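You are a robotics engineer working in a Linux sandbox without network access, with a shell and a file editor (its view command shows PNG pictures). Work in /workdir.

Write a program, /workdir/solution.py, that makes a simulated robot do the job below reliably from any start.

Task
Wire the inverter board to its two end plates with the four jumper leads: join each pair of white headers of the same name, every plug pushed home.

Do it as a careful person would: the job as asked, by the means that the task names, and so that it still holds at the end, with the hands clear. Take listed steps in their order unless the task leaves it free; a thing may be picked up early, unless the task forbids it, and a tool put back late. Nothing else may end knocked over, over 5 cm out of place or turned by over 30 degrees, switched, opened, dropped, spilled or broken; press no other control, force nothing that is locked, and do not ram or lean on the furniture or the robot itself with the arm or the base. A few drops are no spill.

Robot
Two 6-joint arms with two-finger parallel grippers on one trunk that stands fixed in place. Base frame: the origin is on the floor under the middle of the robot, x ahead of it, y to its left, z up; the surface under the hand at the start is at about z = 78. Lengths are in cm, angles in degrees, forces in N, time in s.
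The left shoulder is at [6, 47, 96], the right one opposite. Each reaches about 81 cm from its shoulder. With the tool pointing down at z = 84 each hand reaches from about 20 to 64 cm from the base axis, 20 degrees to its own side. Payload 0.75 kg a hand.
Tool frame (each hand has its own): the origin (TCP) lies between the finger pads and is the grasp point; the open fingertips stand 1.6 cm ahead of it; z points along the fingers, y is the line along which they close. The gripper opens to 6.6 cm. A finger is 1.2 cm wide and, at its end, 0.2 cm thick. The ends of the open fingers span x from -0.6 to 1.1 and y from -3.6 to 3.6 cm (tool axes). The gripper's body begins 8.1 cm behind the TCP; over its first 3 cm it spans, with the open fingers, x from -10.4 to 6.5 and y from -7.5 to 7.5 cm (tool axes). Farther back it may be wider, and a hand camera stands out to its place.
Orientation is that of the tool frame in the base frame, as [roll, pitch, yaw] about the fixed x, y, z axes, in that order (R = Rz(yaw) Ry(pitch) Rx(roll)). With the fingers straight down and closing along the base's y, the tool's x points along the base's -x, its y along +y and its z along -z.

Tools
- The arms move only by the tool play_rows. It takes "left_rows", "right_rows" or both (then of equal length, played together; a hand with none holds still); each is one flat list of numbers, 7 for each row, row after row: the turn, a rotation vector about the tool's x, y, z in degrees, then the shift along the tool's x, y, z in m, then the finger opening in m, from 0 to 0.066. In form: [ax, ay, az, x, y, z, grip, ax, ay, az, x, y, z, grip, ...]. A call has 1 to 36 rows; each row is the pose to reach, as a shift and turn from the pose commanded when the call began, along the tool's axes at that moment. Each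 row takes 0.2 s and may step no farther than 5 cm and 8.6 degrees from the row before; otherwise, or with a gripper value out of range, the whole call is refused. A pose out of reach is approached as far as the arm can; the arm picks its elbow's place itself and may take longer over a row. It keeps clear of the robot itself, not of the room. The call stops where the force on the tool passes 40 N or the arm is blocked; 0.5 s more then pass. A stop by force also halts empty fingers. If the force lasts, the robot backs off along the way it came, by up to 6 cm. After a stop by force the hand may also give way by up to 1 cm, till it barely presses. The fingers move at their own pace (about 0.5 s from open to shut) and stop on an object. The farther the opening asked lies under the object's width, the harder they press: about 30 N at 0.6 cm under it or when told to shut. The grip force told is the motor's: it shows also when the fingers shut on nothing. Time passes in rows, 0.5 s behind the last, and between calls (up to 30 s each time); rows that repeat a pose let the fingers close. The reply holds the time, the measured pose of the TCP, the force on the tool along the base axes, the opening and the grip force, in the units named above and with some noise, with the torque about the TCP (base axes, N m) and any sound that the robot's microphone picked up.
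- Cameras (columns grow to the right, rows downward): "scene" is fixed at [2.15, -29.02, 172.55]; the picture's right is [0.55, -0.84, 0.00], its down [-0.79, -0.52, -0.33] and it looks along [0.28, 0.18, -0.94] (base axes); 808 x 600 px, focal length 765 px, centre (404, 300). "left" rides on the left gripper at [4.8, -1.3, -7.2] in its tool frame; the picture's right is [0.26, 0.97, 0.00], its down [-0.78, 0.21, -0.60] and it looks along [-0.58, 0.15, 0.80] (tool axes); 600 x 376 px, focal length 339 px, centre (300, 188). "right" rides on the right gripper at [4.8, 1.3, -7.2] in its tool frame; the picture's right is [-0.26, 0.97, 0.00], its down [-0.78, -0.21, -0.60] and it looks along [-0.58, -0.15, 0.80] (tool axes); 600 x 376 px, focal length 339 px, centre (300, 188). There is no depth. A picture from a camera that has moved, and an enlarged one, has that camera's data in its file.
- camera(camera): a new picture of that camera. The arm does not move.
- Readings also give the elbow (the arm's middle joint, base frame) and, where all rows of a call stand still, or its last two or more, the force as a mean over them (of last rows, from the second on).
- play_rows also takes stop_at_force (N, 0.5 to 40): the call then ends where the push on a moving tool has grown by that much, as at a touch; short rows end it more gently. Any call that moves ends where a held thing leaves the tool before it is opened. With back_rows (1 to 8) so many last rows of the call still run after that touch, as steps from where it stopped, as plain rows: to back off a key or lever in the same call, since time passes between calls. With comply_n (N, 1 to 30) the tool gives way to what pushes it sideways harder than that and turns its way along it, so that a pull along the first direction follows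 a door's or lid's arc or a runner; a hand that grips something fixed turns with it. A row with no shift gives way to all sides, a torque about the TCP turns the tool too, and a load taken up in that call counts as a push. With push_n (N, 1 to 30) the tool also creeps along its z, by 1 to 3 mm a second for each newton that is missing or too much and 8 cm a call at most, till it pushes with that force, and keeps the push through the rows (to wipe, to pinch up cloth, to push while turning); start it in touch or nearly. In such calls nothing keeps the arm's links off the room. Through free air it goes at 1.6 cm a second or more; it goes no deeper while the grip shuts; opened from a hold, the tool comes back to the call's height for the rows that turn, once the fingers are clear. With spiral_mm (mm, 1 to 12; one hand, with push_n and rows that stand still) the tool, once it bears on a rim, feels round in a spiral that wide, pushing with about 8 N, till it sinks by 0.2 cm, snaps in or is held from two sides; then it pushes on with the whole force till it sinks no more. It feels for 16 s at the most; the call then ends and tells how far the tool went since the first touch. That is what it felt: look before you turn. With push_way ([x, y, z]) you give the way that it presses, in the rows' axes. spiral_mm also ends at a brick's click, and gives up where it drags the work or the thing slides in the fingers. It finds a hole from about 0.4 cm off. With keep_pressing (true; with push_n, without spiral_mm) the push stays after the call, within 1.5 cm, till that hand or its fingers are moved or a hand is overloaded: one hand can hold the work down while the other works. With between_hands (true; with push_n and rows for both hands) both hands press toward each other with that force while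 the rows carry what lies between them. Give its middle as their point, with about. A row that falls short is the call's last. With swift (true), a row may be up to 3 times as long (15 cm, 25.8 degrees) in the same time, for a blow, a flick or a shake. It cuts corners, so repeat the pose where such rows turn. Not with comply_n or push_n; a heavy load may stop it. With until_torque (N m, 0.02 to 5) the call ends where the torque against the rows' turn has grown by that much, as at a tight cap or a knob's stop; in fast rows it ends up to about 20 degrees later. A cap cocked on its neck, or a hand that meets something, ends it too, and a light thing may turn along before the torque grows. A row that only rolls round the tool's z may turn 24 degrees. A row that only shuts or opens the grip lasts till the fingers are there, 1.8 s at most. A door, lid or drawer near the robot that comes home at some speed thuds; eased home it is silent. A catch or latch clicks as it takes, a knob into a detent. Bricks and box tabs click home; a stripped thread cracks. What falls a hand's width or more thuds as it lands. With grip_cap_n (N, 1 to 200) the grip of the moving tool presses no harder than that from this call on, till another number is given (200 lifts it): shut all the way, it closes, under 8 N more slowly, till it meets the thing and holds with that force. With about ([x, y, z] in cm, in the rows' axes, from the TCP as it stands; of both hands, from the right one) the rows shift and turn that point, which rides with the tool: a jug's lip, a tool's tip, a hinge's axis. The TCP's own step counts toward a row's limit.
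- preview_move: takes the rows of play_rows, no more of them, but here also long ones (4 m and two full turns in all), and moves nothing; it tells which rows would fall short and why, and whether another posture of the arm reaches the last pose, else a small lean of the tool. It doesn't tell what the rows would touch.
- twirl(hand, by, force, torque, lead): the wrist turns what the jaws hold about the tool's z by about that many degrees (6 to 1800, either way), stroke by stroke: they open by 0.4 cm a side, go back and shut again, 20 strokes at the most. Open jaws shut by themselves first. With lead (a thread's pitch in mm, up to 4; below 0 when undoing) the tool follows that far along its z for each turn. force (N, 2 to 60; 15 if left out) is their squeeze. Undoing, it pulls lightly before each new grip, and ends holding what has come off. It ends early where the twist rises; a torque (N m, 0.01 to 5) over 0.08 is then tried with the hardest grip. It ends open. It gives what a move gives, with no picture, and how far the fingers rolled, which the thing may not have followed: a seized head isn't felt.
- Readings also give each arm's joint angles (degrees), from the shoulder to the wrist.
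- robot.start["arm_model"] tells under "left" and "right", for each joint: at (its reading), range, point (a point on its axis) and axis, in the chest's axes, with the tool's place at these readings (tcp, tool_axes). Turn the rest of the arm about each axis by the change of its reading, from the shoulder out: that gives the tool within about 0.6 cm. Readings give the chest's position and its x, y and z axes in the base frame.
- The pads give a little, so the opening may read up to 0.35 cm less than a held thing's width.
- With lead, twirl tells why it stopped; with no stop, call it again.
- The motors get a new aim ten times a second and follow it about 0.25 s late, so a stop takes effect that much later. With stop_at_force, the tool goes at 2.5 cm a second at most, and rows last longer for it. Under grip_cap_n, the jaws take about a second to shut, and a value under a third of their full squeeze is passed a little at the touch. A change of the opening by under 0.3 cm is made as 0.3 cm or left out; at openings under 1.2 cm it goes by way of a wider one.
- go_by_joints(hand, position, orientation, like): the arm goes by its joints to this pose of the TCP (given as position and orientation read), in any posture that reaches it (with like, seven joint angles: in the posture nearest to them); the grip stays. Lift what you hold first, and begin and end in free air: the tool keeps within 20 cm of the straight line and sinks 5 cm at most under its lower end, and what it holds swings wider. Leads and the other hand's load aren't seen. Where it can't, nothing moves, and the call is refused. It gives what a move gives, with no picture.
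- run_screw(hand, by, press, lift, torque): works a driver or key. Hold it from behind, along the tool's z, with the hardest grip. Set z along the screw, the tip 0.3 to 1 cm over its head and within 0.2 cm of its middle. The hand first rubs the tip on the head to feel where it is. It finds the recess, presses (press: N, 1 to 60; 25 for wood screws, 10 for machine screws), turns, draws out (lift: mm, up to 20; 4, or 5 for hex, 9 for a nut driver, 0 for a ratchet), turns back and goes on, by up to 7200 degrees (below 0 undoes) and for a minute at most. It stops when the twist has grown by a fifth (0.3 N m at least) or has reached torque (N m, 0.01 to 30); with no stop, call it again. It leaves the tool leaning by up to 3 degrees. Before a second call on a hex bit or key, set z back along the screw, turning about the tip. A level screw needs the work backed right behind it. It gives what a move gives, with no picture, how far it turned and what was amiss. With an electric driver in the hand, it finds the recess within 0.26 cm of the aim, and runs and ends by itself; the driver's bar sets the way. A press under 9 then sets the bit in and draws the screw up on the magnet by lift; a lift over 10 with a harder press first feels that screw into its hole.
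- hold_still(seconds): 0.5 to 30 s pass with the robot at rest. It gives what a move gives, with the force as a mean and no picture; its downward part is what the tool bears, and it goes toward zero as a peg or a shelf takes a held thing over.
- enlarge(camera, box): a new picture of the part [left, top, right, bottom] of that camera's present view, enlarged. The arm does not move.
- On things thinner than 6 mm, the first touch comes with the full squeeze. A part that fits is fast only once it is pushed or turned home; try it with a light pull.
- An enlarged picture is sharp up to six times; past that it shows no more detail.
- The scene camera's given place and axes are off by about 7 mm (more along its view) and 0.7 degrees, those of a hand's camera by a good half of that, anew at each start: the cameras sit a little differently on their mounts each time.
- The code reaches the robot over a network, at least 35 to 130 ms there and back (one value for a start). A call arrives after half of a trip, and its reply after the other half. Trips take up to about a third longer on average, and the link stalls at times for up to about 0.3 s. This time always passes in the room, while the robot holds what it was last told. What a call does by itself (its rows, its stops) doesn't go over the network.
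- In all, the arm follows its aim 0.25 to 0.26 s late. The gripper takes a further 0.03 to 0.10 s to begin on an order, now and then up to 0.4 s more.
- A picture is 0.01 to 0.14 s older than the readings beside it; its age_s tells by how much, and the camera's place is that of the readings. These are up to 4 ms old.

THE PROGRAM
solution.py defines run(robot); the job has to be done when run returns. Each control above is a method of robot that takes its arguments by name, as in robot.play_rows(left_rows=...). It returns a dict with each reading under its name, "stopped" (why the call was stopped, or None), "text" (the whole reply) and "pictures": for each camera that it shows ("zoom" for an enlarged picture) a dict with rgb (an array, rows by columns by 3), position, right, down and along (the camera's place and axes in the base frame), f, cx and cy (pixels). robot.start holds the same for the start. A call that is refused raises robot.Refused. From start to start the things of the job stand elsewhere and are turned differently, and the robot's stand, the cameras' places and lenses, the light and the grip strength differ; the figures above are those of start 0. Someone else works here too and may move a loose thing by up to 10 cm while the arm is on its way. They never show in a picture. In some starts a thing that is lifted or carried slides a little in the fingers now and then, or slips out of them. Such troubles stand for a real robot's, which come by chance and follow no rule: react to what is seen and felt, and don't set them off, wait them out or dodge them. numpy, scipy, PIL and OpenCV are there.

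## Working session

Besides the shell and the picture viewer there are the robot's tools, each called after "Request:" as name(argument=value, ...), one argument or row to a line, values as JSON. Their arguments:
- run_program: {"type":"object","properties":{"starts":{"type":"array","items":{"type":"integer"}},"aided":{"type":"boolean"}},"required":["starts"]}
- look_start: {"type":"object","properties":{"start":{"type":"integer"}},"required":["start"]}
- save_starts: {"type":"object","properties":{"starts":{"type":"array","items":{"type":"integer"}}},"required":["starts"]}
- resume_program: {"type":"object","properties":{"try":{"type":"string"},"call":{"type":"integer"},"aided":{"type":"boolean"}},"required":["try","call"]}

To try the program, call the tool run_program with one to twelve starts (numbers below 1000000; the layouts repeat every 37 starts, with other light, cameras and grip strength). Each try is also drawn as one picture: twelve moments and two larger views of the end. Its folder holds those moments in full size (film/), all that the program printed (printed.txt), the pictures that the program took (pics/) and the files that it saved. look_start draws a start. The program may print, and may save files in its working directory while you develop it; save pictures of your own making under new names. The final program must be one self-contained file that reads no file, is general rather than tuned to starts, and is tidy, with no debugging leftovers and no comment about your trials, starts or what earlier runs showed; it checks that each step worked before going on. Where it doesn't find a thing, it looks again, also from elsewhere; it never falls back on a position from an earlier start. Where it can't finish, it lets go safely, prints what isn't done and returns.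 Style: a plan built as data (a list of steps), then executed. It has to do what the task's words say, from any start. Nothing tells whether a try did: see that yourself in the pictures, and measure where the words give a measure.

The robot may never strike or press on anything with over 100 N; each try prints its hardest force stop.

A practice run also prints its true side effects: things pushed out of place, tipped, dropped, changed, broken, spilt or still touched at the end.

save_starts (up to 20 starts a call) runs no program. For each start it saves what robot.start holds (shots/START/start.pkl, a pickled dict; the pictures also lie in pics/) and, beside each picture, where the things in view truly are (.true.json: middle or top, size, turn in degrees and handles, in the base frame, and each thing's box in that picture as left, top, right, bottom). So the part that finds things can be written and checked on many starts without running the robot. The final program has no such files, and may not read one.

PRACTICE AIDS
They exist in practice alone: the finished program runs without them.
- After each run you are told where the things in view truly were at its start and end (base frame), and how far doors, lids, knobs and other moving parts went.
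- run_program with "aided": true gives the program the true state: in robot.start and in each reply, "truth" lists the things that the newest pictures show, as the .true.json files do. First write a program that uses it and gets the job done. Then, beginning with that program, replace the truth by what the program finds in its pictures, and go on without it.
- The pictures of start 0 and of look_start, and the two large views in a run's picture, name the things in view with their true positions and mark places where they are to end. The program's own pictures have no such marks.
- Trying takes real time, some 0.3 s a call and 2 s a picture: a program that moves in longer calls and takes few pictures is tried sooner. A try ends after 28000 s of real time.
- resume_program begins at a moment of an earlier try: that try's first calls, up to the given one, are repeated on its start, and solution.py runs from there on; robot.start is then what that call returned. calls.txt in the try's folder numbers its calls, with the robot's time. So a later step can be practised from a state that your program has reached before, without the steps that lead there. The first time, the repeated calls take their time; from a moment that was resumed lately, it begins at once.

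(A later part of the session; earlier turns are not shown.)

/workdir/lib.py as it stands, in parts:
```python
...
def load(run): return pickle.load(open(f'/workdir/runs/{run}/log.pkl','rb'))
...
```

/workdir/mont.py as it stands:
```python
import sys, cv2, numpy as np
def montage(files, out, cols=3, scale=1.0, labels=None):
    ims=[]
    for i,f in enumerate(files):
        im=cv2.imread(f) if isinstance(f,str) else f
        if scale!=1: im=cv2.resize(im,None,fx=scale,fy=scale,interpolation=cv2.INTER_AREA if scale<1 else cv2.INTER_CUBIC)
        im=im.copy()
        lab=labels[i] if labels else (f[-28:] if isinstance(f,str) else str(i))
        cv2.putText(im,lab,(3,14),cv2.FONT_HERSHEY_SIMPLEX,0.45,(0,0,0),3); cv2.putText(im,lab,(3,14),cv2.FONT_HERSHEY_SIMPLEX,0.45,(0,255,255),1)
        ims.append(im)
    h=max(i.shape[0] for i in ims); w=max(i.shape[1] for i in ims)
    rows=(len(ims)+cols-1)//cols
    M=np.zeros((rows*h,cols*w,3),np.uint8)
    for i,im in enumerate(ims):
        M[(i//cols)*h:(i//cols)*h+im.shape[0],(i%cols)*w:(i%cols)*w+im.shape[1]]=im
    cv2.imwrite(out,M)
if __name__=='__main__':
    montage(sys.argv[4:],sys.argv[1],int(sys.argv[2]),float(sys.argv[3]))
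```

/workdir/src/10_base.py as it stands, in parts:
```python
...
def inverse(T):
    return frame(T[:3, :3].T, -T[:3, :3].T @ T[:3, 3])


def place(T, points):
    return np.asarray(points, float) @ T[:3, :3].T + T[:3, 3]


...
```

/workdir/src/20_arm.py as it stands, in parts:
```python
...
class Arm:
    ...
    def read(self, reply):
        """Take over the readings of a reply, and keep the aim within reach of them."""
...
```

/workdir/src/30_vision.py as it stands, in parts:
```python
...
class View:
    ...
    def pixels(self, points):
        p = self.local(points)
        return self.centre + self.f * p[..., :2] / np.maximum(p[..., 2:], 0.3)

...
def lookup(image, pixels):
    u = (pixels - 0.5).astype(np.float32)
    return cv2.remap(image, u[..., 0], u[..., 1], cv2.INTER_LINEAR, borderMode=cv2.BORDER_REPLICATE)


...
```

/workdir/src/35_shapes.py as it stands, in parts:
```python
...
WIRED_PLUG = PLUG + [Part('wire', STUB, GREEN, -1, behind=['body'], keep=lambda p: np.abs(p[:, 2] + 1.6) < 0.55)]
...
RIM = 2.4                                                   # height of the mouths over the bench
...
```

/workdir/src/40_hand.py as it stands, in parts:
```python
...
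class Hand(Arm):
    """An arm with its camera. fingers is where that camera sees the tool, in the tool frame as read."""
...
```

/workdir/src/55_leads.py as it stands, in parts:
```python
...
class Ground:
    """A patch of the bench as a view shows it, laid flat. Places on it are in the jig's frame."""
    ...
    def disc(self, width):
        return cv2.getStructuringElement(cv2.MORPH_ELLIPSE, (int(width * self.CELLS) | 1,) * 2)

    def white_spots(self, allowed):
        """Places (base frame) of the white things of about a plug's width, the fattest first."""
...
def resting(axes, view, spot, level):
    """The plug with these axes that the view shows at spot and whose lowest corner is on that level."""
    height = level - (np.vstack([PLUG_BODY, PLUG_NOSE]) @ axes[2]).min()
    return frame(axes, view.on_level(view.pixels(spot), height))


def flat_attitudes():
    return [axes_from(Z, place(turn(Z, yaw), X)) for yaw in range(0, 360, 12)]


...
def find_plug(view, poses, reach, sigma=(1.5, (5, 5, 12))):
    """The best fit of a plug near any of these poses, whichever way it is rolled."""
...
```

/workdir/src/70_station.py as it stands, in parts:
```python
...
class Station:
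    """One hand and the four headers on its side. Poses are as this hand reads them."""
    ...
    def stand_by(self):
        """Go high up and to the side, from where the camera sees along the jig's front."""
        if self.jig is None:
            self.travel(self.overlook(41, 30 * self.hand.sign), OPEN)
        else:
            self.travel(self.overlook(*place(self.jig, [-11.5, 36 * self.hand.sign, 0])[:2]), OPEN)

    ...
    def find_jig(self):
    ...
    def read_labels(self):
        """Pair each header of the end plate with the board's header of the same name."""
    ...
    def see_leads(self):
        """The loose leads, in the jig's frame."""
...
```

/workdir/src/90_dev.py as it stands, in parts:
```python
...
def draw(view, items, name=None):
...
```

```bash
cd /workdir; cat src/55_leads.py src/90_dev.py exp.py build.sh lib.py
```

```text
# ---------------------------------------------------------------- finding plugs and leads

class Ground:
    """A patch of the bench as a view shows it, laid flat. Places on it are in the jig's frame."""
    CELLS = 16      # to the cm

    def __init__(self, view, jig, x_range, y_range, height):
        self.view, self.jig, self.height = view, jig, height - RIM
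        self.corner = np.array([x_range[0], y_range[0]])
        xs, ys = np.arange(*x_range, 1 / self.CELLS), np.arange(*y_range, 1 / self.CELLS)
        self.points = np.stack(np.broadcast_arrays(xs[:, None], ys, self.height), -1)
        self.pixels = view.pixels(place(jig, self.points))
        self.seen = view.shows(self.pixels)

    def disc(self, width):
        return cv2.getStructuringElement(cv2.MORPH_ELLIPSE, (int(width * self.CELLS) | 1,) * 2)

    def white_spots(self, allowed):
        """Places (base frame) of the white things of about a plug's width, the fattest first."""
        white = lookup(self.view.channels[WHITE], self.pixels)
        around = cv2.morphologyEx(white, cv2.MORPH_OPEN, self.disc(2.8))
        mask = (white > 1.15 * around + 22) & self.seen
        depth = cv2.GaussianBlur(cv2.distanceTransform(mask.astype(np.uint8), cv2.DIST_L2, 3), (0, 0), 2) / self.CELLS
        peaks = np.argwhere((depth == cv2.dilate(depth, self.disc(1.2))) & (depth > 0.22) & allowed(self.points))
        peaks = sorted(map(tuple, peaks), key=lambda cell: -depth[cell])
        return [place(self.jig, self.points[cell]) for cell in peaks]

    def wire_map(self):
        """From 0 to 1: how much darker than the mat beside it each place is."""
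        green = lookup(self.view.channels[GREEN], self.pixels)
        mat = cv2.morphologyEx(np.minimum(green, 1.2 * np.median(green[self.seen])), cv2.MORPH_CLOSE, self.disc(0.9))
        return np.where(self.seen, np.clip(2 - 2 * green / (mat + 1), 0, 1), 0.3).astype(np.float32)

    def sample(self, image, points):
        return lookup(image, (points[..., :2] - self.corner)[..., ::-1] * self.CELLS + 0.5)


def resting(axes, view, spot, level):
    """The plug with these axes that the view shows at spot and whose lowest corner is on that level."""
    height = level - (np.vstack([PLUG_BODY, PLUG_NOSE]) @ axes[2]).min()
    return frame(axes, view.on_level(view.pixels(spot), height))


def flat_attitudes():
    return [axes_from(Z, place(turn(Z, yaw), X)) for yaw in range(0, 360, 12)]


def hanging_attitudes(away):
    """Ways in which a plug may stand at the end of a wire that arches from a header in direction away."""
    attitudes = []
    for veer, tilt, roll in itertools.product((-25, 0, 25), (15, 35, 55, 75), (-40, 0, 40)):
        bend = turn(np.cross(Z, place(turn(Z, veer), away)), 180 - tilt)
        attitudes.append((bend @ frame(axes_from(-X, Z)) @ turn(Z, roll))[:3, :3])
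    return attitudes


def find_plug(view, poses, reach, sigma=(1.5, (5, 5, 12))):
    """The best fit of a plug near any of these poses, whichever way it is rolled."""
    reaches = (0.15, 0.1, 0.06, 0.03)
    fits = [fit([view], WIRED_PLUG, T, sigma, reaches) for T in seek(view, WIRED_PLUG, poses, reach, 3)]
    best = max(fits, key=lambda f: f.merit)
    if best.score > 0.3:
        others = [best.pose @ turn(X, flip) @ turn(Z, roll) for flip in (0, 180) for roll in (0, 90, 180, 270)]
        best = max([best] + [fit([view], WIRED_PLUG, T, sigma, reaches) for T in others], key=lambda f: f.merit)
    return best


def find_plugs(ground, allowed, attitudes, limit=24):
    """The fits of all plugs on a patch of ground. attitudes(spot) gives the ways one might lie there."""
    view, found = ground.view, []
    for spot in ground.white_spots(allowed)[:limit]:
        pixel = view.pixels(spot)[None]
        hulls = [cv2.convexHull(view.pixels(place(f.pose, np.vstack([PLUG_BODY, PLUG_NOSE]))).astype(np.float32))
                 for f in found]
        if any(cv2.pointPolygonTest(hull, tuple(map(float, pixel[0])), False) > 0 for hull in hulls):
            continue
        level = spot[2] - ground.height - RIM
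        best = find_plug(view, [resting(axes, view, spot, level) for axes in attitudes(spot)], 0.8)
        if best.score > 0.5 and all(gap(best.pose, f.pose)[0] > 0.8 for f in found):
            found.append(best)
    return found


class Lead:
    """A loose lead: its plugs' poses and the course of its wire, in the jig's frame."""

    def __init__(self, plugs, wire):
        self.plugs, self.wire = plugs, wire
        bodies = [place(T, np.outer(np.linspace(-1, 1, 9), Z))[:, :2] for T in plugs]
        self.course = np.vstack([wire, *bodies])
        self.under = []         # the leads that lie on this one


def trace(ground, darkness, A, B):
    """The wire's course from plug A to plug B, and how well the picture bears it out."""
    share = np.linspace(0, 1, 77)[:, None]
    a, b = place(A, -Z), place(B, -Z)
    handles = a, a - A[:3, 2] * WIRE / 3.3, b - B[:3, 2] * WIRE / 3.3, b
    curve = sum(weight * share ** k * (1 - share) ** (3 - k) * point
                for k, (weight, point) in enumerate(zip((1, 3, 3, 1), handles)))[:, :2]
    steps = np.gradient(curve, axis=0)
    length = np.linalg.norm(steps, axis=1).sum()
    if abs(length - WIRE) > 2.5:
        return curve, 0.0
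    across = unit(steps)[:, ::-1] * [1, -1]
    bends = np.sin(np.pi * share * np.arange(1, 5)).T[:, :, None] * across
    for blur, step in ((0.5, 0.25), (0.2, 0.08), (0.08, 0.03)):
        image = cv2.GaussianBlur(darkness, (0, 0), blur * ground.CELLS)
        for order in (0, 1, 0, 1, 2, 3) * 2:
            amounts = np.arange(-5, 6) * step / (order + 1)
            tries = curve + amounts[:, None, None] * bends[order]
            curve = tries[np.argmax(ground.sample(image, tries).mean(1) - 0.003 * np.abs(amounts) * (order + 1))]
    return curve, ground.sample(image, curve[None]).mean() - 0.04 * abs(length - WIRE)


def wire_on(view, plug):
    """Whether a wire runs over the top of a plug that lies flat."""
    axes = axes_from(Z, plug[:3, 2])
    along, across = np.meshgrid(np.linspace(-0.9, 0.9, 25), np.linspace(-0.38, 0.38, 11))
    top = np.dstack([np.full_like(along, 0.4), across, along])
    green = lookup(view.channels[GREEN], view.pixels(place(frame(axes, plug[:3, 3]), top)))
    return np.mean(green < 0.42 * np.percentile(green, 80)) > 0.05


def find_leads(view, jig):
    """The loose leads that lie flat round the jig."""
    ground = Ground(view, jig, (-24, 10), (-44, 44), 0.3)
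    fits = find_plugs(ground, lambda p: (p[..., 0] < -3.0) | (np.abs(p[..., 1]) > 21), lambda spot: flat_attitudes())
    plugs = []
    for found in fits:
        T, eye = inverse(jig) @ found.pose, place(inverse(jig), view.eye)
        ray = T[:3, 3] - eye
        plugs.append(frame(T[:3, :3], eye + ray * (0.44 - RIM - eye[2]) / ray[2]))
    darkness = ground.wire_map()
    joins = [(*trace(ground, darkness, plugs[i], plugs[j]), i, j) for i, j in itertools.combinations(range(len(plugs)), 2)]
    leads, used = [], set()
    for wire, merit, i, j in sorted(joins, key=lambda entry: -entry[1]):
        if merit > 0.35 and not used & {i, j}:
            leads.append(Lead([plugs[i], plugs[j]], wire))
            leads[-1].merit = merit; leads[-1].fits = fits[i], fits[j]
            used |= {i, j}
    for i in set(range(len(plugs))) - used:
        if fits[i].score > 0.7 and fits[i].support('wire') > 0.6:
            leads.append(Lead([plugs[i]], place(plugs[i], np.outer(np.linspace(-1, -1 - WIRE, 77), Z))[:, :2]))
            leads[-1].merit = 0; leads[-1].fits = fits[i],
    for lead, other in itertools.permutations(leads, 2):
        for T in lead.plugs:
            local = place(inverse(T), np.c_[other.wire, np.full(len(other.wire), T[2, 3])])
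            if np.any((np.abs(local[:, 2]) < 0.9) & (np.linalg.norm(local[:, :2], axis=1) < 0.5)):
                lower, upper = (lead, other) if wire_on(view, jig @ T) else (other, lead)
                lower.under.append(upper)
    DBG('leads', view, jig, leads, fits)
    return leads


# ================= dev only
import pickle, time, traceback
np.set_printoptions(precision=2, suppress=True, linewidth=200)
LOG = []
def note(tag, **kw): LOG.append((tag, kw))
class Spy:
    def __init__(s, robot):
        s._r = robot; s.start = robot.start; s.Refused = robot.Refused; s.n = 0; s.tag = ''
        LOG.append(('start', dict(robot.start)))
    def __getattr__(s, name):
        f = getattr(s._r, name)
        def call(**kw):
            r = f(**kw); s.n += 1
            d = {k: v for k, v in r.items() if k != 'truth'}
            d['call'] = s.n; d['name'] = name; d['args'] = {k: v for k, v in kw.items()}
            if 'truth' in r: d['truth'] = [t for t in r['truth'] if 'jumper' in t['name']]
            if 'pictures' in d: d['pictures'] = {c: {**p, 'rgb': cv2.imencode('.jpg', np.asarray(p['rgb'], np.uint8)[:, :, ::-1], [cv2.IMWRITE_JPEG_QUALITY, 96])[1]} for c, p in d['pictures'].items()}
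            LOG.append((s.tag or name, d))
            return r
        return call
def dev(body):
    def run(robot):
        spy = Spy(robot); ROBOT[0] = spy
        try:
            body(spy)
        except Exception:
            traceback.print_exc()
        finally:
            pickle.dump(LOG, open('log.pkl', 'wb'))
    return run
def tool(d, u, a):
    a = np.radians(a); z = -np.cos(a) * u + np.sin(a) * d; x = np.sin(a) * u + np.cos(a) * d
    return np.c_[x, np.cross(z, x), z]
def draw(view, items, name=None):
    im = view.rgb[:, :, ::-1].astype(np.uint8).copy()
    im[view.hidden > 0] = im[view.hidden > 0] * 0.7 + np.array([60, 0, 0])
    for shape, T in items:
        o = Outline(view, shape, T); d = o.measure(2.5)
        for u, e in zip(o.pixels, d):
            cv2.circle(im, (int((u[0] - 0.5) * 8), int((u[1] - 0.5) * 8)), 6, (255, 0, 255) if abs(e) < 1.2 else (0, 255, 255), -1, cv2.LINE_AA, 3)
    if name:
        draw.n = getattr(draw, 'n', 0) + 1
        cv2.imwrite(f'dbg_{draw.n:03d}_{name}.png', im)
    return im
def show(T): return np.r_[T[:3, 3], np.degrees(rotvec(T))]
def showstep(s): return np.r_[s[:3], np.degrees(s[3:6])]

def extra(r): return [l[:90] for l in r['text'].split('\n') if not l.startswith(('left','right','chest','clock'))]
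def drawleads(v,J,leads,fits,k=16):
    g=Ground(v,J,(-20,4),(-38,38),0.3); im=lookup(v.rgb,g.pixels)[::-1,::-1,::-1].clip(0,255).astype(np.uint8).copy(); im[~g.seen[::-1,::-1]]//=3
    P=lambda p:(int((38-p[1])*k),int((4-p[0])*k))
    for n,l in enumerate(leads):
        col=[(255,255,0),(255,0,255),(0,255,255),(255,128,0),(0,255,0)][n%5]
        for p in l.wire[::3]: cv2.circle(im,P(p),1,col,-1)
        for T in l.plugs: cv2.arrowedLine(im,P(place(T,-Z)),P(place(T,Z*1.6)),col if T[2,0]>0.7 else (0,0,255),1,tipLength=0.2)
        cv2.putText(im,f'{n}:{l.merit:.2f} u{[leads.index(o) for o in l.under]}',P(l.wire[10+15*(n%4)]+[0.5,0]),0,0.5,col,1)
    for f in fits: cv2.putText(im,f'{f.score:.2f}',P(place(inverse(J),f.pose[:3,3])+[-1.6,1,0]),0,0.4,(255,255,255),1)
    return im
ROBOT=[None]
def DBG(tag,*a):
    r=ROBOT[0]
    if r is None: return
    n=r.n; pre=f'[{n}] {tag}'
    def save(im): cv2.imwrite(f'dbg_{n:03d}_{tag}.jpg',im,[cv2.IMWRITE_JPEG_QUALITY,88])
    if tag=='truth':
        if 'truth' in r.start:
            t=r.camera(camera='scene')['truth']
            print(pre,[(x['centre'],x['yaw'],x['tilt']) for x in t if x['name']=='white jumper plug' and 4<x['tilt']<80])
    elif tag=='leads':
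        save(drawleads(*a)); print(pre,len(a[3]),[(np.round(l.wire[38]),len(l.plugs),round(float(l.merit),2),len(l.under)) for l in a[2]])
    elif tag=='ends':
        save(draw(a[0],[(WIRED_PLUG,f.pose) for f in a[1]])); print(pre,[(f.pose[:3,3],f.pose[:3,2],f.pose[:3,0],round(float(f.score),2)) for f in a[1]])
    elif a and isinstance(a[0],View):
        view,shape,f,T=a[:4]; save(draw(view,[(shape,f.pose)])); print(pre,f'{f.score:.2f}',show(T),*[np.round(x,2) for x in a[4:]])
    else: print(pre,*[np.round(x,2) if isinstance(x,(float,list)) and not (isinstance(x,list) and (not x or not np.isscalar(x[0]) or isinstance(x[0],str))) else x for x in a])
@dev
def run(robot):
    plugged=set()
    S=[Station(Hand(robot,side),plugged) for side in ('left','right')]
    for s in S: s.stand_by()
    arches=[]
    for s in S:
        s.find_jig(); s.read_labels(); print(s.pairs)
        for n,(a,b) in enumerate(s.pairs):
            s.first_end(a,2-n,arches)
            s.second_end(b,a,arches); arches.append((a,b))
        s.stand_by()
#!/bin/bash
cd /workdir; cat src/[1-8]*.py src/90_dev.py ${1:-exp.py} > solution.py
import glob,pickle,sys
exec(''.join(open(f).read() for f in sorted(glob.glob('/workdir/src/[1-8]*.py'))+['/workdir/src/90_dev.py']))
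from mont import montage
def load(run): return pickle.load(open(f'/workdir/runs/{run}/log.pkl','rb'))
def tagged(log,tag): return [r for t,r in log if t==tag]
def rectify(view,x0,x1,y0,y1,z=78.15,k=30):
    ys=np.arange(y1,y0,-1/k); xs=np.arange(x1,x0,-1/k)
    P=np.stack(np.broadcast_arrays(xs[:,None],ys[None,:],z),-1)
    return lookup(view.rgb,view.pixels(P))[:,:,::-1].clip(0,255).astype(np.uint8)
```

```bash
cd /workdir; cat src/70_station.py
```

```text
# ---------------------------------------------------------------- one hand's work

def grasp(lean, depth):
    """The tool's pose in a plug's frame: on the body's sides, leaning from the key side toward the wire."""
    axes = axes_from(X + Z, [-np.cos(np.radians(lean)), 0, np.sin(np.radians(lean))])
    tips = [-depth, 0, -0.22 - 0.5 * np.cos(np.radians(lean))]
    return frame(axes, tips - axes @ [0.25, 0, 1.6])


def eased(plug, degrees):
    """A plug's pose turned about its body so that the line of the grip is nearer to level by so much."""
    y = plug[:3, 1] * np.sign(plug[2, 1] + 1e-9)
    body = place(plug, -0.5 * Z)
    return shift(body) @ turn(np.cross(Z, y), min(degrees, np.degrees(np.arcsin(y[2])))) @ shift(-body) @ plug


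class Station:
    """One hand and the four headers on its side. Poses are as this hand reads them."""
    RIM_TOUCH = 0.85        # a plug's height over its seat when its nose meets the rim

    def __init__(self, hand, plugged):
        self.hand, self.plugged = hand, plugged
        self.slots = [slot for slot, y in enumerate(SLOTS) if y * hand.sign > 0]
        self.jig = None
        self.held = None        # the held plug's pose in the tool frame
        self.pairs = []

    # ---- getting about

    def header(self, slot):
        return self.jig @ shift(SLOTS[slot] * Y)

    def travel(self, T, grip=None):
        """Go to pose T by a way that keeps clear of the jig and of the wires that stand on it."""
        hand = self.hand
        ends = [place(pose, hand.TIP) for pose in (hand.pose, T)]
        front = np.inf if self.jig is None else self.jig[0, 3] - 7
        drawn = [np.array([min(p[0], front) if p[2] < BENCH + 15 else p[0], p[1], p[2]]) for p in ends]
        high = [np.array([p[0], p[1], max(p[2], BENCH + 15)]) for p in drawn]
        hand.go(T, [drawn[0], *high, drawn[1]], grip)

    def overlook(self, x, y):
        return frame(pointing(-self.hand.sign * Y, -5), [x, y, BENCH + 26])

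    def stand_by(self):
        """Go high up and to the side, from where the camera sees along the jig's front."""
        if self.jig is None:
            self.travel(self.overlook(41, 30 * self.hand.sign), OPEN)
        else:
            self.travel(self.overlook(*place(self.jig, [-11.5, 36 * self.hand.sign, 0])[:2]), OPEN)

    def obstacles(self, arches):
        boxes = [[(-0.7, y - 0.7, -9), (0.6, y + 0.7, 4.0 if slot in self.plugged else 0.0)] for slot, y in enumerate(SLOTS)]
        for first, second in arches:
            low, high = sorted(SLOTS[[first, second]])
            boxes.append([(-0.5, low, -9), (2.0, high, 8.5)])
        return np.vstack([FIXTURES, boxes])

    # ---- the jig

    def search_jig(self, view):
        fits = [fit_jig(view, guess, self.slots, 0.8, self.plugged) for guess in jig_guesses(view, self.slots)]
        best = max(fits, key=lambda f: (len(f.slots), f.score), default=None)
        if best:
            DBG('jig', view, jig_shape(0, self.plugged), best, best.pose)
        return best.pose if best and len(best.slots) >= 7 and best.score > 0.72 else None

    def find_jig(self):
        hand = self.hand
        everywhere = np.array(list(itertools.product(range(30, 64, 2), range(-44, 44, 2), [BENCH])))
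        for x, y in ((41, 30), (48, 26), (33, 26), (41, 42), (44, 16)):
            self.travel(self.overlook(x, y * hand.sign), OPEN)
            found = self.search_jig(hand.scan(everywhere, 2))
            if found is not None:
                self.jig = levelled(found)
                return
        raise Trouble('the jig was not found')

    def face_headers(self, veer=0, slant=43):
        """A near view of this side's headers and labels, and the jig's pose in it."""
        hand = self.hand
        middle = place(self.jig, SLOTS[self.slots].mean() * Y)
        self.travel(hand.vantage(middle, place(turn(Z, veer), X), slant, 21), OPEN)
        view = hand.scan(place(self.jig, np.outer(np.linspace(1, 21, 11) * hand.sign, Y) - X), 2)
        found = fit_jig(view, self.jig, self.slots, 3.0, self.plugged)
        DBG('face', view, jig_shape(0, self.plugged), found, found.pose)
        if len(set(found.slots) & set(self.slots)) < 3:
            return view, None
        return view, found.pose

    def read_labels(self):
        """Pair each header of the end plate with the board's header of the same name."""
        outer, inner, *board = sorted(self.slots, key=lambda slot: -abs(SLOTS[slot]))
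        choices = [[(outer, board[0]), (inner, board[1])], [(outer, board[1]), (inner, board[0])]]
        votes = np.zeros(2)
        for veer, slant in ((0, 43), (-20, 35), (20, 50), (0, 25)):
            view, jig = self.face_headers(veer * self.hand.sign, slant)
            if jig is None:
                continue
            self.jig = levelled(jig @ shift(SLOTS[self.slots].mean() * Y)) @ shift(-SLOTS[self.slots].mean() * Y)
            votes += [sum(label_likeness(view, jig, *pair) for pair in choice) for choice in choices]
            DBG('votes', votes)
            if np.ptp(votes) > 0.8:
                self.pairs = choices[votes.argmax()]
                return
        raise Trouble('the labels could not be read')

    # ---- taking a plug

    def plan_grasp(self, plug, slot, arches):
        """The best way to take a plug so that it can go into a header: cost, lean and easing."""
        hand, boxes, to_jig = self.hand, self.obstacles(arches), inverse(self.jig)
        lying = abs(plug[2, 2]) < 0.35
        options = []
        for lean in (40, 33, 26) if lying else (46, 54, 62, 70):
            home = self.header(slot) @ SEATED @ grasp(lean, 0)
            for easing in (0,) if lying else (0, 8, 16, 24):
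                T = eased(plug, easing) @ grasp(lean, 0)
                spare = min(hand.reach(T), hand.reach(T @ shift(-4.5 * Z)), hand.reach(home))
                room = min(hand.room(to_jig @ T, boxes), hand.room(to_jig @ home, FIXTURES))
                cost = abs(lean - 42) / 25 + (easing / 16) ** 2 + max(0, 1.6 - room) ** 2 * 2 + max(0, 8 - spare) / 3
                options.append((cost if spare > 2 else np.inf, lean, easing, room, spare))
        return min(options)

    def see_plug(self, plug, reach, neighbours=()):
        """Find a plug again near where it was; other plugs near it help to tell it from them."""
        hand = self.hand
        view = hand.look(plug[:3, 3], 4.0 if reach < 1 else 1.8)
        ray = unit(plug[:3, 3] - view.eye)
        if reach < 1:
            starts = [plug]
        else:
            group = WIRED_PLUG + [part for n, T in enumerate(neighbours) for part in moved(WIRED_PLUG, inverse(plug) @ T, n)]
            starts = [nudge(plug, np.r_[ray * depth, ray * np.radians(roll)]) for depth in (-1, 0, 1) for roll in (-8, 0, 8)]
            starts, reach = seek(view, group, starts, reach, 2), 0.4
        fits = [fit([view], WIRED_PLUG, T, (1, 8), (0.15, 0.1, 0.06, 0.03, 0.02)) for T in seek(view, WIRED_PLUG, starts, reach, 2)]
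        best = max(fits, key=lambda f: f.merit)
        DBG('plug', view, WIRED_PLUG, best, inverse(plug) @ best.pose)
        if best.score < 0.55 or best.support('stripe') < 0.5:
            raise Trouble('the plug is not where it was seen')
        return best.pose

    def see_held(self):
        """Measure how the plug sits in the fingers."""
        hand = self.hand
        if not 0.6 < hand.width < 1.45:
            self.held = None
            raise Trouble('the plug is not in the fingers')
        view = hand.look(place(hand.pose @ self.held, -0.1 * Z), 4.5)
        plug = view.tool @ self.held
        for pitches in ((0,), (-45, -30, -15, 15, 30, 45)):
            starts = [plug @ shift(-0.6 * Z) @ turn(Y, pitch) @ shift(0.6 * Z) for pitch in pitches]
            fits = [fit([view], PLUG, T, (0.3, (5, 10, 5)), (0.12, 0.08, 0.05, 0.03, 0.02), axes=plug[:3, :3])
                    for T in seek(view, PLUG, starts, 0.5, 3)]
            best = max(fits, key=lambda f: f.merit)
            DBG('held', view, PLUG, best, inverse(plug) @ best.pose)
            if best.score > 0.6 and best.support('stripe') > 0.6:
                self.held = inverse(view.tool) @ best.pose
                return
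        raise Trouble('the plug in the fingers cannot be made out')

    def take(self, plug, slot, arches, opening=2.2, neighbours=()):
        """Grip a plug that lies or stands on the bench."""
        hand = self.hand
        cost, lean, easing, *rest = self.plan_grasp(plug, slot, arches)
        DBG('grasp', cost, lean, easing, rest)
        if cost == np.inf:
            raise Trouble('the plug is out of reach')
        depth = 0.02 if abs(plug[2, 2]) < 0.35 else 0.15

        def tool(back):
            return eased(plug, easing) @ grasp(lean, depth) @ inverse(hand.fingers) @ shift(-back * Z)

        self.travel(tool(4.5), 3.0)
        if np.allclose(hand.fingers, np.eye(4)):
            hand.find_fingers()
        plug = self.see_plug(plug, 2.5, neighbours)
        for _ in range(3):
            hand.go(tool(2.0), grip=opening, pace=1.0)
            plug = self.see_plug(plug, 0.7)
            hand.land(tool(0), tool(1.2), 0.13)
            plug = self.see_plug(plug, 0.5)
            DBG('landed', show(inverse(plug) @ shift(hand.pose[:3, 3] - tool(0)[:3, 3]) @ plug)[:3])
            if gap(hand.pose, tool(0))[0] < 0.25:
                break
        self.held = inverse(hand.pose) @ eased(plug, easing)
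        hand.set_grip(0.0)
        DBG('grip', hand.width, hand.reply[hand.side + '_grasp_force'])
        self.see_held()

    # ---- plugging in

    def over(self, header, height, ahead=0.0, lean=0.0):
        """The tool pose that holds the plug so far over its seat."""
        return header @ shift([ahead, 0, height]) @ turn(X, lean * self.hand.sign) @ SEATED @ inverse(self.held)

    def see_header(self, header, slot, reach):
        """The header's pose, from a near view with the plug in the fingers."""
        hand, shape = self.hand, jig_shape(SLOTS[slot], self.plugged - {slot})
        views = [hand.look()] + ([hand.look(place(header, -0.5 * Z), 3.5)] if reach < 1 else [])
        for view, corners in itertools.product(views, (PLUG_BODY, PLUG_NOSE)):
            view.hide(place(view.tool @ self.held, corners))
        ray = unit(header[:3, 3] - views[0].eye)
        spread = (0,) if reach < 1 else (-2, -1, 0, 1, 2)
        starts = [nudge(header, np.r_[ray * 0.6 * i, ray * np.radians(2 * j)]) for i in spread for j in spread]
        best = max((fit(views[:1], shape, T, (1, 4), (0.2, 0.15, 0.1, 0.06, 0.03))
                    for T in seek(views[0], shape, starts, reach, 3)), key=lambda f: f.score)
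        if reach < 1:
            best = fit(views, shape, best.pose, (0.5, 1), (0.05, 0.03, 0.02))
        DBG('header', views[-1], shape, best, inverse(header) @ best.pose)
        if best.score < 0.5:
            raise Trouble('the header is not where it was seen')
        return best.pose

    def see_seat(self, header, slot):
        """The header's pose, and how far the plug in it stands out from its seat."""
        view = self.hand.look(header[:3, 3], 3.5)
        best = None
        for rise in (0.0, 0.2, 0.4, 0.6, 0.8):
            shape = [Part('header', HEADER, behind=['body']),
                     Part('body', place(shift(rise * Z) @ SEATED, PLUG_BODY), behind=['header']),
                     Part('stripe', place(shift(rise * Z) @ SEATED, PLUG[2].corners), sign=-1)]
            found = fit([view], shape, seek(view, shape, [header], 0.4)[0], (0.3, 2), (0.08, 0.05, 0.03))
            if best is None or found.score > best[0].score:
                best = found, rise, shape
        found, rise, shape = best
        body = fit([view], shape[1:], found.pose, ((0.02, 0.02, 0.3), 0.5), (0.08, 0.05, 0.03), axes=found.pose[:3, :3])
        base = fit([view], [shape[0], Part('body', shape[1].corners, keep=lambda p: p[:, 0] > 9)], found.pose,
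                   ((0.02, 0.02, 0.3), 0.5), (0.08, 0.05, 0.03), axes=found.pose[:3, :3])
        rise += (inverse(base.pose) @ body.pose)[2, 3]
        DBG('seat', view, shape, found, inverse(header) @ found.pose, rise, body.score, base.score)
        return base.pose, rise if found.score > 0.55 else None

    def press(self, header, force, spiral):
        """Feel for the mouth and push; tells whether the plug snapped in."""
        hand = self.hand
        way = [float(v) for v in hand.chain.pose(hand.aim)[:3, :3].T @ -header[:3, 2]]
        reply = hand.play([hand.aim] * 3, push_n=force, spiral_mm=spiral, push_way=way)
        DBG('press', extra(reply))
        return 'snap' in reply['text']

    def plug_in(self, slot):
        """Put the held plug, which is near the header, into it."""
        hand = self.hand
        header = self.see_header(self.header(slot), slot, 2.0)
        for attempt in range(4):
            self.see_held()
            hand.go(self.over(header, 1.9), pace=1.0)
            header = self.see_header(header, slot, 0.6)
            hand.land(self.over(header, self.RIM_TOUCH - 0.05), self.over(header, 1.7), 0.15)
            DBG('touch', show(inverse(header) @ hand.pose @ self.held @ inverse(SEATED)))
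            snapped = self.press(header, 20, 4)
            height = (inverse(header) @ hand.pose @ self.held)[2, 3] - SEATED[2, 3]
            DBG('pressed', snapped, height)
            if snapped or height < 0.5:
                break
            hand.go(shift(0.8 * Z) @ hand.pose, pace=0.5)
        else:
            raise Trouble('the plug does not enter the header')
        header, rise = self.see_seat(header, slot)
        hand.set_grip(2.0)
        self.held = None
        hand.go(hand.pose @ shift(-2.5 * Z), pace=1.0)
        header, rise = self.see_seat(header, slot)
        self.plugged.add(slot)
        self.jig = levelled(header) @ shift(-SLOTS[slot] * Y)
        hand.go(hand.pose @ shift(-2.5 * Z), pace=1.5)
        if rise is None or rise > 0.1:
            raise Trouble('the plug is not home')

    # ---- the two ends of a lead

    def see_leads(self):
        """The loose leads, in the jig's frame."""
        self.stand_by()
        area = place(self.jig, list(itertools.product(range(-16, 3, 2), range(-38, 39, 2), [-RIM])))
        view = self.hand.scan(area, 3)
        found = fit_jig(view, self.jig, self.slots, 3.0, self.plugged)
        DBG('jig', view, jig_shape(0, self.plugged), found, found.pose)
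        jig = found.pose if len(found.slots) >= 7 else self.search_jig(view)
        if jig is None:
            raise Trouble('the jig was not found')
        return find_leads(view, jig)

    def choose_plug(self, leads, slot, count, arches):
        """The best plug to begin with, of the count leads that lie farthest to this side."""
        sign, options = self.hand.sign, []
        for lead in sorted(leads, key=lambda lead: -sign * lead.wire[:, 1].mean())[:count]:
            others = np.vstack([other.course for other in leads if other is not lead] + [[[99, 99]]])
            apart = np.linalg.norm(lead.course[:, None] - others, axis=2).min(1)
            for plug in lead.plugs:
                free = np.linalg.norm(others - place(plug, -0.6 * Z)[:2], axis=1).min()
                crossing = np.linalg.norm(lead.course[apart < 0.35] - plug[:2, 3], axis=1).min(initial=30)
                cost = (self.plan_grasp(self.jig @ plug, slot, arches)[0] + 10 * bool(lead.under) + 4 * max(0, 1.7 - free)
                        + 8 / (crossing + 3) + 0.5 * (plug[1, 2] * sign < 0) - 0.03 * plug[0, 3] + 30 * (plug[2, 0] < 0.7))
                options.append((cost, plug, free, lead))
        DBG('options', [(round(o[0], 2), o[1][:2, 3]) for o in options])
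        if not options:
            raise Trouble('no loose lead was found')
        return min(options, key=lambda option: option[0])

    def first_end(self, slot, count, arches):
        """Take a loose lead, stand its far plug in front of the jig and put its near plug into the header."""
        hand = self.hand
        leads = self.see_leads()
        cost, plug, free, lead = self.choose_plug(leads, slot, count, arches)
        neighbours = [self.jig @ T for other in leads for T in other.plugs if 0.5 < gap(T, plug)[0] < 8]
        self.take(self.jig @ plug, slot, arches, float(np.clip(2 * free - 1.0, 1.6, 2.2)), neighbours)
        header = self.header(slot)
        lean = next((lean for lean in (25, 18, 12) if hand.reach(self.over(header, 13, -7, lean)) > 3), 6)
        hand.go(shift(2 * Z) @ hand.pose, pace=1.0)
        tip = place(hand.pose, hand.TIP)
        out = np.array([min(tip[0], header[0, 3] - 9), tip[1], tip[2] + 1])
        hand.go(self.over(header, 13, -7, lean), [out, out + 13 * Z], pace=2.0)
        self.robot_pause(1.0)
        hand.go(self.over(header, 6, -7, lean * 0.6), pace=1.0)
        DBG('truth')
        hand.go(self.over(header, 3.5, -2), pace=1.0)
        self.see_held()
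        self.plug_in(slot)

    def robot_pause(self, seconds):
        self.hand.read(self.hand.robot.hold_still(seconds=seconds))

    def find_free_end(self, first):
        """The pose of the plug at the other end of the wire that rises from a header."""
        hand, sign = self.hand, self.hand.sign
        root = self.header(first)[:3, 3]
        expected = place(self.jig, [-5, SLOTS[first] - 13 * sign, 1 - RIM])
        for veer, slant, distance in ((25, 57, 18), (0, 40, 24), (10, 20, 28)):
            self.travel(hand.vantage(expected, place(turn(Z, -veer * sign), X), slant, distance), OPEN)
            view = hand.scan(expected + block((-6, 4), (-7, 7), (0, 0)), 2)
            ground = Ground(view, self.jig, (-18, 0), (SLOTS[first] - 20, SLOTS[first] + 20), 0.9)
            fits = find_plugs(ground, lambda p: p[..., 0] < -1.3, lambda spot: hanging_attitudes((spot - root) * [1, 1, 0]))
            DBG('ends', view, fits)
            fits = [f for f in fits if f.pose[2, 2] < -0.3 and f.score > 0.6 and f.support('stripe') > 0.5
                    and place(inverse(self.jig), f.pose[:3, 3])[0] < -1.3]
            if fits:
                return max(fits, key=lambda f: f.score).pose
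        raise Trouble("the lead's free plug was not found")

    def second_end(self, slot, first, arches):
        """Put the free plug of the lead that is in header first into this header."""
        hand = self.hand
        DBG('truth')
        self.take(self.find_free_end(first), slot, arches, 2.4)
        tip = place(hand.pose, hand.TIP)
        hand.go(self.over(self.header(slot), 3.5, -2), [tip + 3 * Z], pace=1.0)
        self.see_held()
        self.plug_in(slot)
```

View /workdir/runs/021_start0/dbg_025_leads.jpg

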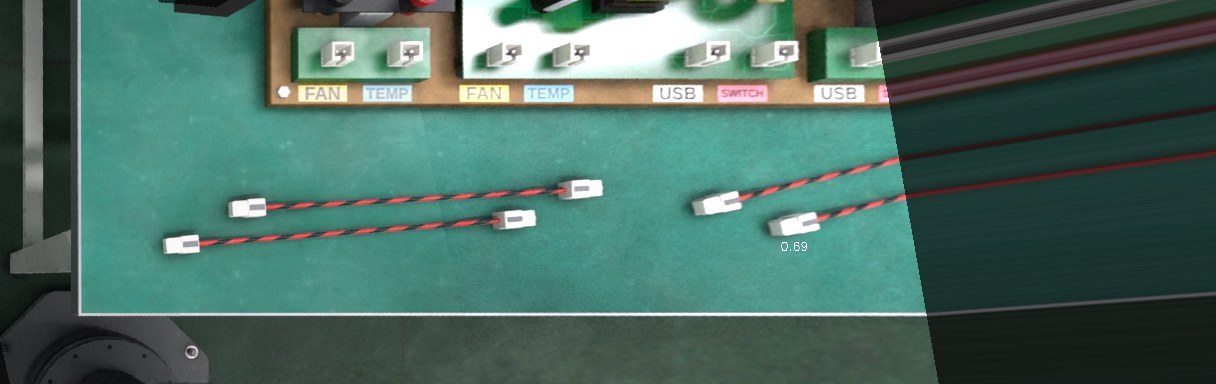

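View /workdir/runs/021_start0/dbg_025_jig.jpg

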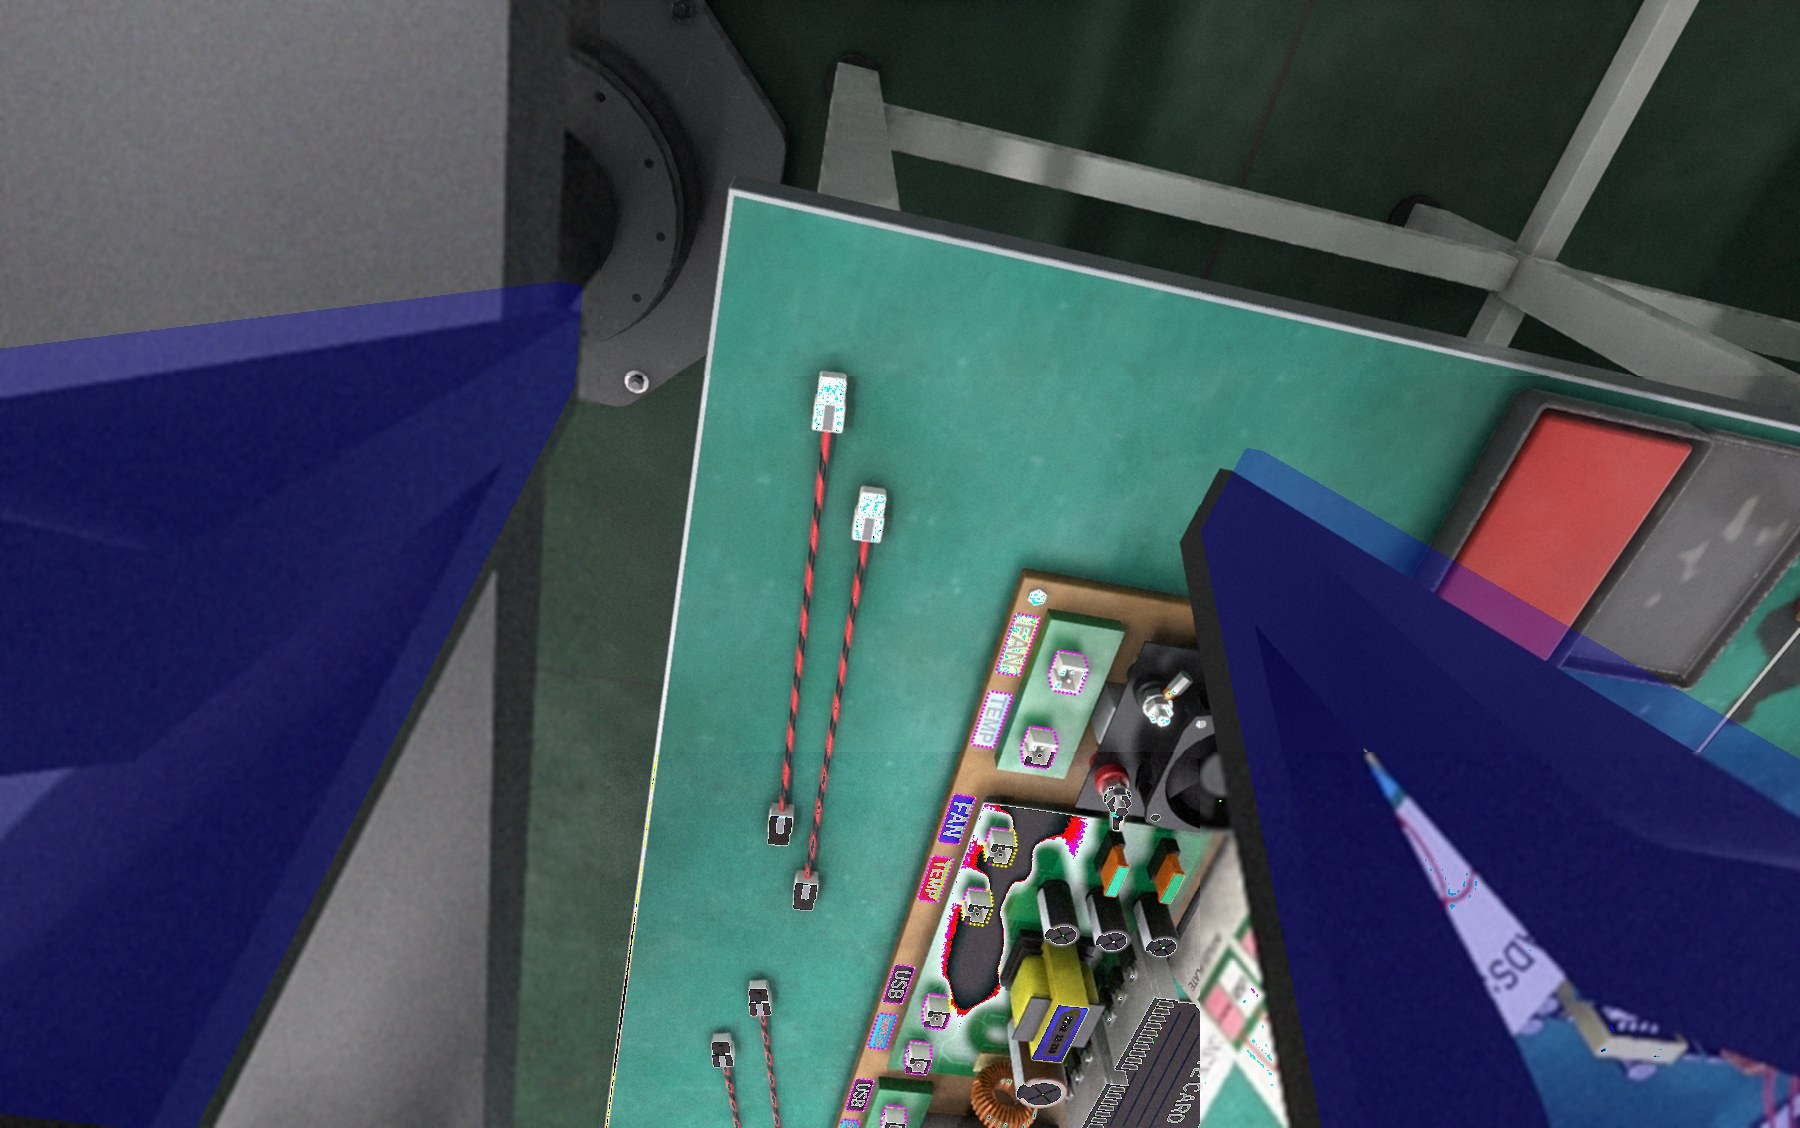

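```bash
cd /workdir; cat >> lib.py <<'EOF'
def decoded(r):
    r=dict(r)
    if 'pictures' in r:
        r['pictures']={c:{**p,'rgb':(cv2.imdecode(p['rgb'],1)[:,:,::-1].copy() if np.ndim(p['rgb'])<3 else p['rgb'])} for c,p in r['pictures'].items()}
    return r
class End(Exception): pass
class Replay:
    """plays a log back; after call n the next reply is that of call n+1"""
    class Refused(Exception): pass
    def __init__(s,run,n=0):
        s.log=load(run); s.start=s.log[0][1]; s.calls=[r for t,r in s.log[1:] if isinstance(r,dict) and 'call' in r]; s.n=n; s.tag=''
    def __getattr__(s,name):
        def call(**kw):
            if s.n>=len(s.calls): raise End()
            r=s.calls[s.n]; s.n+=1
            if r['name']!=name: raise End(f'call {s.n}: {r["name"]} != {name}')
            return decoded(r)
        return call
    def hand(s,side,n):
        """a Hand as it stood after call n"""
        h=Hand(s,side); r=[c for c in s.calls[:n] if side+'_position' in c]
        if r: h.read(r[-1]); h.aim=h.q.copy()
        s.n=n
        return h
EOF
sed -i 's/im = view.rgb\[:, :, ::-1\].astype(np.uint8).copy()/im = view.rgb[:, :, ::-1].clip(0,255).astype(np.uint8).copy()/' src/90_dev.py
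cat runs/021_start0/calls.txt | cut -c1-100
cat > t1.py <<'EOF'
from lib import *
import os; os.chdir('tmp')
R=Replay('021_start0'); 
import __main__
keep={}
def DBG(tag,*a): keep[tag]=a
import lib; lib.DBG=DBG
plugged=set()
S=[Station(Hand(R,side),plugged) for side in ('left','right')]
for s in S: s.stand_by()
s=S[0]; s.find_jig(); s.read_labels(); leads=s.see_leads()
view,jig,leads,fits=keep['leads']
ground = Ground(view, jig, (-24, 10), (-44, 44), 0.3)
sp=ground.white_spots(lambda p: (p[..., 0] < -3.0) | (np.abs(p[..., 1]) > 21))
print(len(sp)); 
ims=[]
for spot in sp[:12]:
    level = spot[2] - ground.height - RIM
    b=find_plug(view, [resting(axes, view, spot, level) for axes in flat_attitudes()], 0.8)
    print(place(inverse(jig),spot),level,b.score,b.bloom,b.parts)
    u=view.pixels(spot).astype(int); im=draw(view,[(WIRED_PLUG,b.pose)])
    ims.append(cv2.resize(cv2.getRectSubPix(im,(120,120),tuple(map(float,u))),None,fx=2.5,fy=2.5))
while len(ims)%4: ims.append(ims[0]*0)
cv2.imwrite('a.png',np.vstack([np.hstack(ims[i:i+4]) for i in range(0,len(ims),4)]))
EOF
time python3 t1.py
```

```text
1 4.7 s play_rows
2 8.2 s play_rows
3 9.0 s play_rows
4 9.1 s camera
5 9.2 s enlarge
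6 9.3 s enlarge
7 9.4 s enlarge
8 9.5 s enlarge
9 12.2 s play_rows
10 12.2 s camera
11 12.4 s enlarge
12 12.6 s enlarge
13 12.6 s enlarge
14 12.7 s enlarge
15 19.2 s play_rows
16 19.2 s camera
17 19.4 s enlarge
18 19.4 s enlarge
19 24.7 s play_rows
20 24.7 s camera
21 24.8 s enlarge
22 24.9 s enlarge
23 25.0 s enlarge
24 25.1 s enlarge
25 25.2 s enlarge
58
[-12.    34.75  -2.1 ] 77.7711921715899 0.19318181818181818 0.04155370581022103 {'body': (np.float64(0.32), 25), 'nose': (np.float64(0.3), 20), 'stripe': (np.float64(0.13636363636363635), 22), 'wire': (np.float64(0.0), 16)}
[-12.    35.56  -2.1 ] 77.76136425113997 0.2727272727272727 -0.013117286160947957 {'body': (np.float64(0.6), 25), 'nose': (np.float64(0.3), 20), 'stripe': (np.float64(0.0), 22), 'wire': (np.float64(0.1875), 16)}
[ 6.94 36.31 -2.1 ] 77.59737435403957 0.275 0.03208511177811281 {'body': (np.float64(0.56), 25), 'nose': (np.float64(0.4444444444444444), 18), 'stripe': (np.float64(0.0), 20), 'wire': (np.float64(0.0), 12)}
[-19.    26.38  -2.1 ] 77.92975875986137 0.23529411764705882 0.04602083610791222 {'body': (np.float64(0.3181818181818182), 22), 'nose': (np.float64(0.42105263157894735), 19), 'stripe': (np.float64(0.05555555555555555), 18), 'wire': (np.float64(0.0), 4)}
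[ 9.94 36.13 -2.1 ] 77.57510087500366 0.21333333333333335 0.020047008708364376 {'body': (np.float64(0.4166666666666667), 24), 'nose': (np.float64(0.3125), 16), 'stripe': (np.float64(0.05555555555555555), 18), 'wire': (np.float64(0.0), 12)}
[-17.94  27.06  -2.1 ] 77.91275105984944 0.2222222222222222 0.08612771190423263 {'body': (np.float64(0.3333333333333333), 21), 'nose': (np.float64(0.25), 16), 'stripe': (np.float64(0.3125), 16), 'wire': (np.float64(0.0), 14)}
[-15.25  34.63  -2.1 ] 77.79929074175283 0.18823529411764706 -0.02563518546037575 {'body': (np.float64(0.4583333333333333), 24), 'nose': (np.float64(0.2777777777777778), 18), 'stripe': (np.float64(0.0), 22), 'wire': (np.float64(0.0), 16)}
[-18.06  32.    -2.1 ] 77.85405010413072 0.20987654320987653 0.05836529245848382 {'body': (np.float64(0.36363636363636365), 22), 'nose': (np.float64(0.25), 20), 'stripe': (np.float64(0.0), 18), 'wire': (np.float64(0.25), 16)}
[-19.06  33.94  -2.1 ] 77.83879478071978 0.20212765957446807 0.0247381964088964 {'body': (np.float64(0.375), 24), 'nose': (np.float64(0.2608695652173913), 23), 'stripe': (np.float64(0.13636363636363635), 22), 'wire': (np.float64(0.05), 20)}
[-10.   -11.94  -2.1 ] 78.31955862673476 0.7241379310344828 0.007094561071987748 {'body': (np.float64(1.0), 11), 'nose': (np.float64(1.0), 5), 'stripe': (np.float64(0.8333333333333334), 6), 'wire': (np.float64(0.0), 2)}
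[-7.   35.88 -2.1 ] 77.71668184727247 0.453125 0.007065596375854185 {'body': (np.float64(0.5217391304347826), 23), 'nose': (np.float64(0.85), 20), 'wire': (np.float64(0.0), 16)}
[ 3.44 35.94 -2.1 ] 77.63054202144875 0.2891566265060241 0.07247356017685763 {'body': (np.float64(0.5416666666666666), 24), 'nose': (np.float64(0.55), 20), 'stripe': (np.float64(0.0), 20), 'wire': (np.float64(0.0), 14)}
real	0m8.430s
user	0m8.186s
sys	0m0.356s
```

```bash
cd /workdir; python3 - <<'EOF'
import re
p='src/55_leads.py'; s=open(p).read()
s=s.replace("""        peaks = np.argwhere((depth == cv2.dilate(depth, self.disc(1.2))) & (depth > 0.22) & allowed(self.points))
""","""        by_mat = cv2.blur(self.mat().astype(np.float32), (4 * self.CELLS,) * 2) > 0.2
        peaks = np.argwhere((depth == cv2.dilate(depth, self.disc(1.2))) & (depth > 0.22) & by_mat & allowed(self.points))
""")
s=s.replace("""    def white_spots(self""","""    def mat(self):
        \"\"\"Where the patch has the colour of the mat in front of the jig.\"\"\"
        colour = np.log(cv2.blur(lookup(self.view.rgb, self.pixels), (5, 5)) + 15)
        front = self.seen & np.all(np.abs(self.points[..., :2] - [-9, 0]) < [5, 25], -1)
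        off = colour - np.median(colour[front], 0)
        return self.seen & (np.ptp(off, axis=2) < 0.25) & (np.abs(off[..., 1]) < 0.6)

    def white_spots(self""")
open(p,'w').write(s)
EOF
cat >> t1.py <<'EOF'
cv2.imwrite('b.png',np.vstack([ground.mat()[::-1,::-1].astype(np.uint8)*255])[::2,::2])
print([(l.plugs[0][:3,3],len(l.plugs)) for l in leads])
EOF
python3 t1.py | cut -c1-70; python3 mont.py tmp/a.png 8 0.3 $(for i in $(seq 0 39); do ls shots/$i/pics/*scene.png; done)
```

```text
6
[-10.   -11.94  -2.1 ] 78.31955862673476 0.7241379310344828 0.00709456
[-8.69 -7.44 -2.1 ] 78.25439017827307 0.7 0.00581665339208283 {'body':
[-7.88  1.88 -2.1 ] 78.13510044443896 0.7948717948717948 0.05119918405
[-9.06 22.13 -2.1 ] 77.89987275525671 0.7457627118644068 0.08378333174
[-9.75  5.69 -2.1 ] 78.10432323063627 0.8095238095238095 0.05285453181
[-11.31  26.19  -2.1 ] 77.86913924851574 0.7941176470588235 0.16043543
[(array([-9.76,  5.96, -1.96]), 2), (array([-7.89,  1.84, -1.96]), 2)]
```

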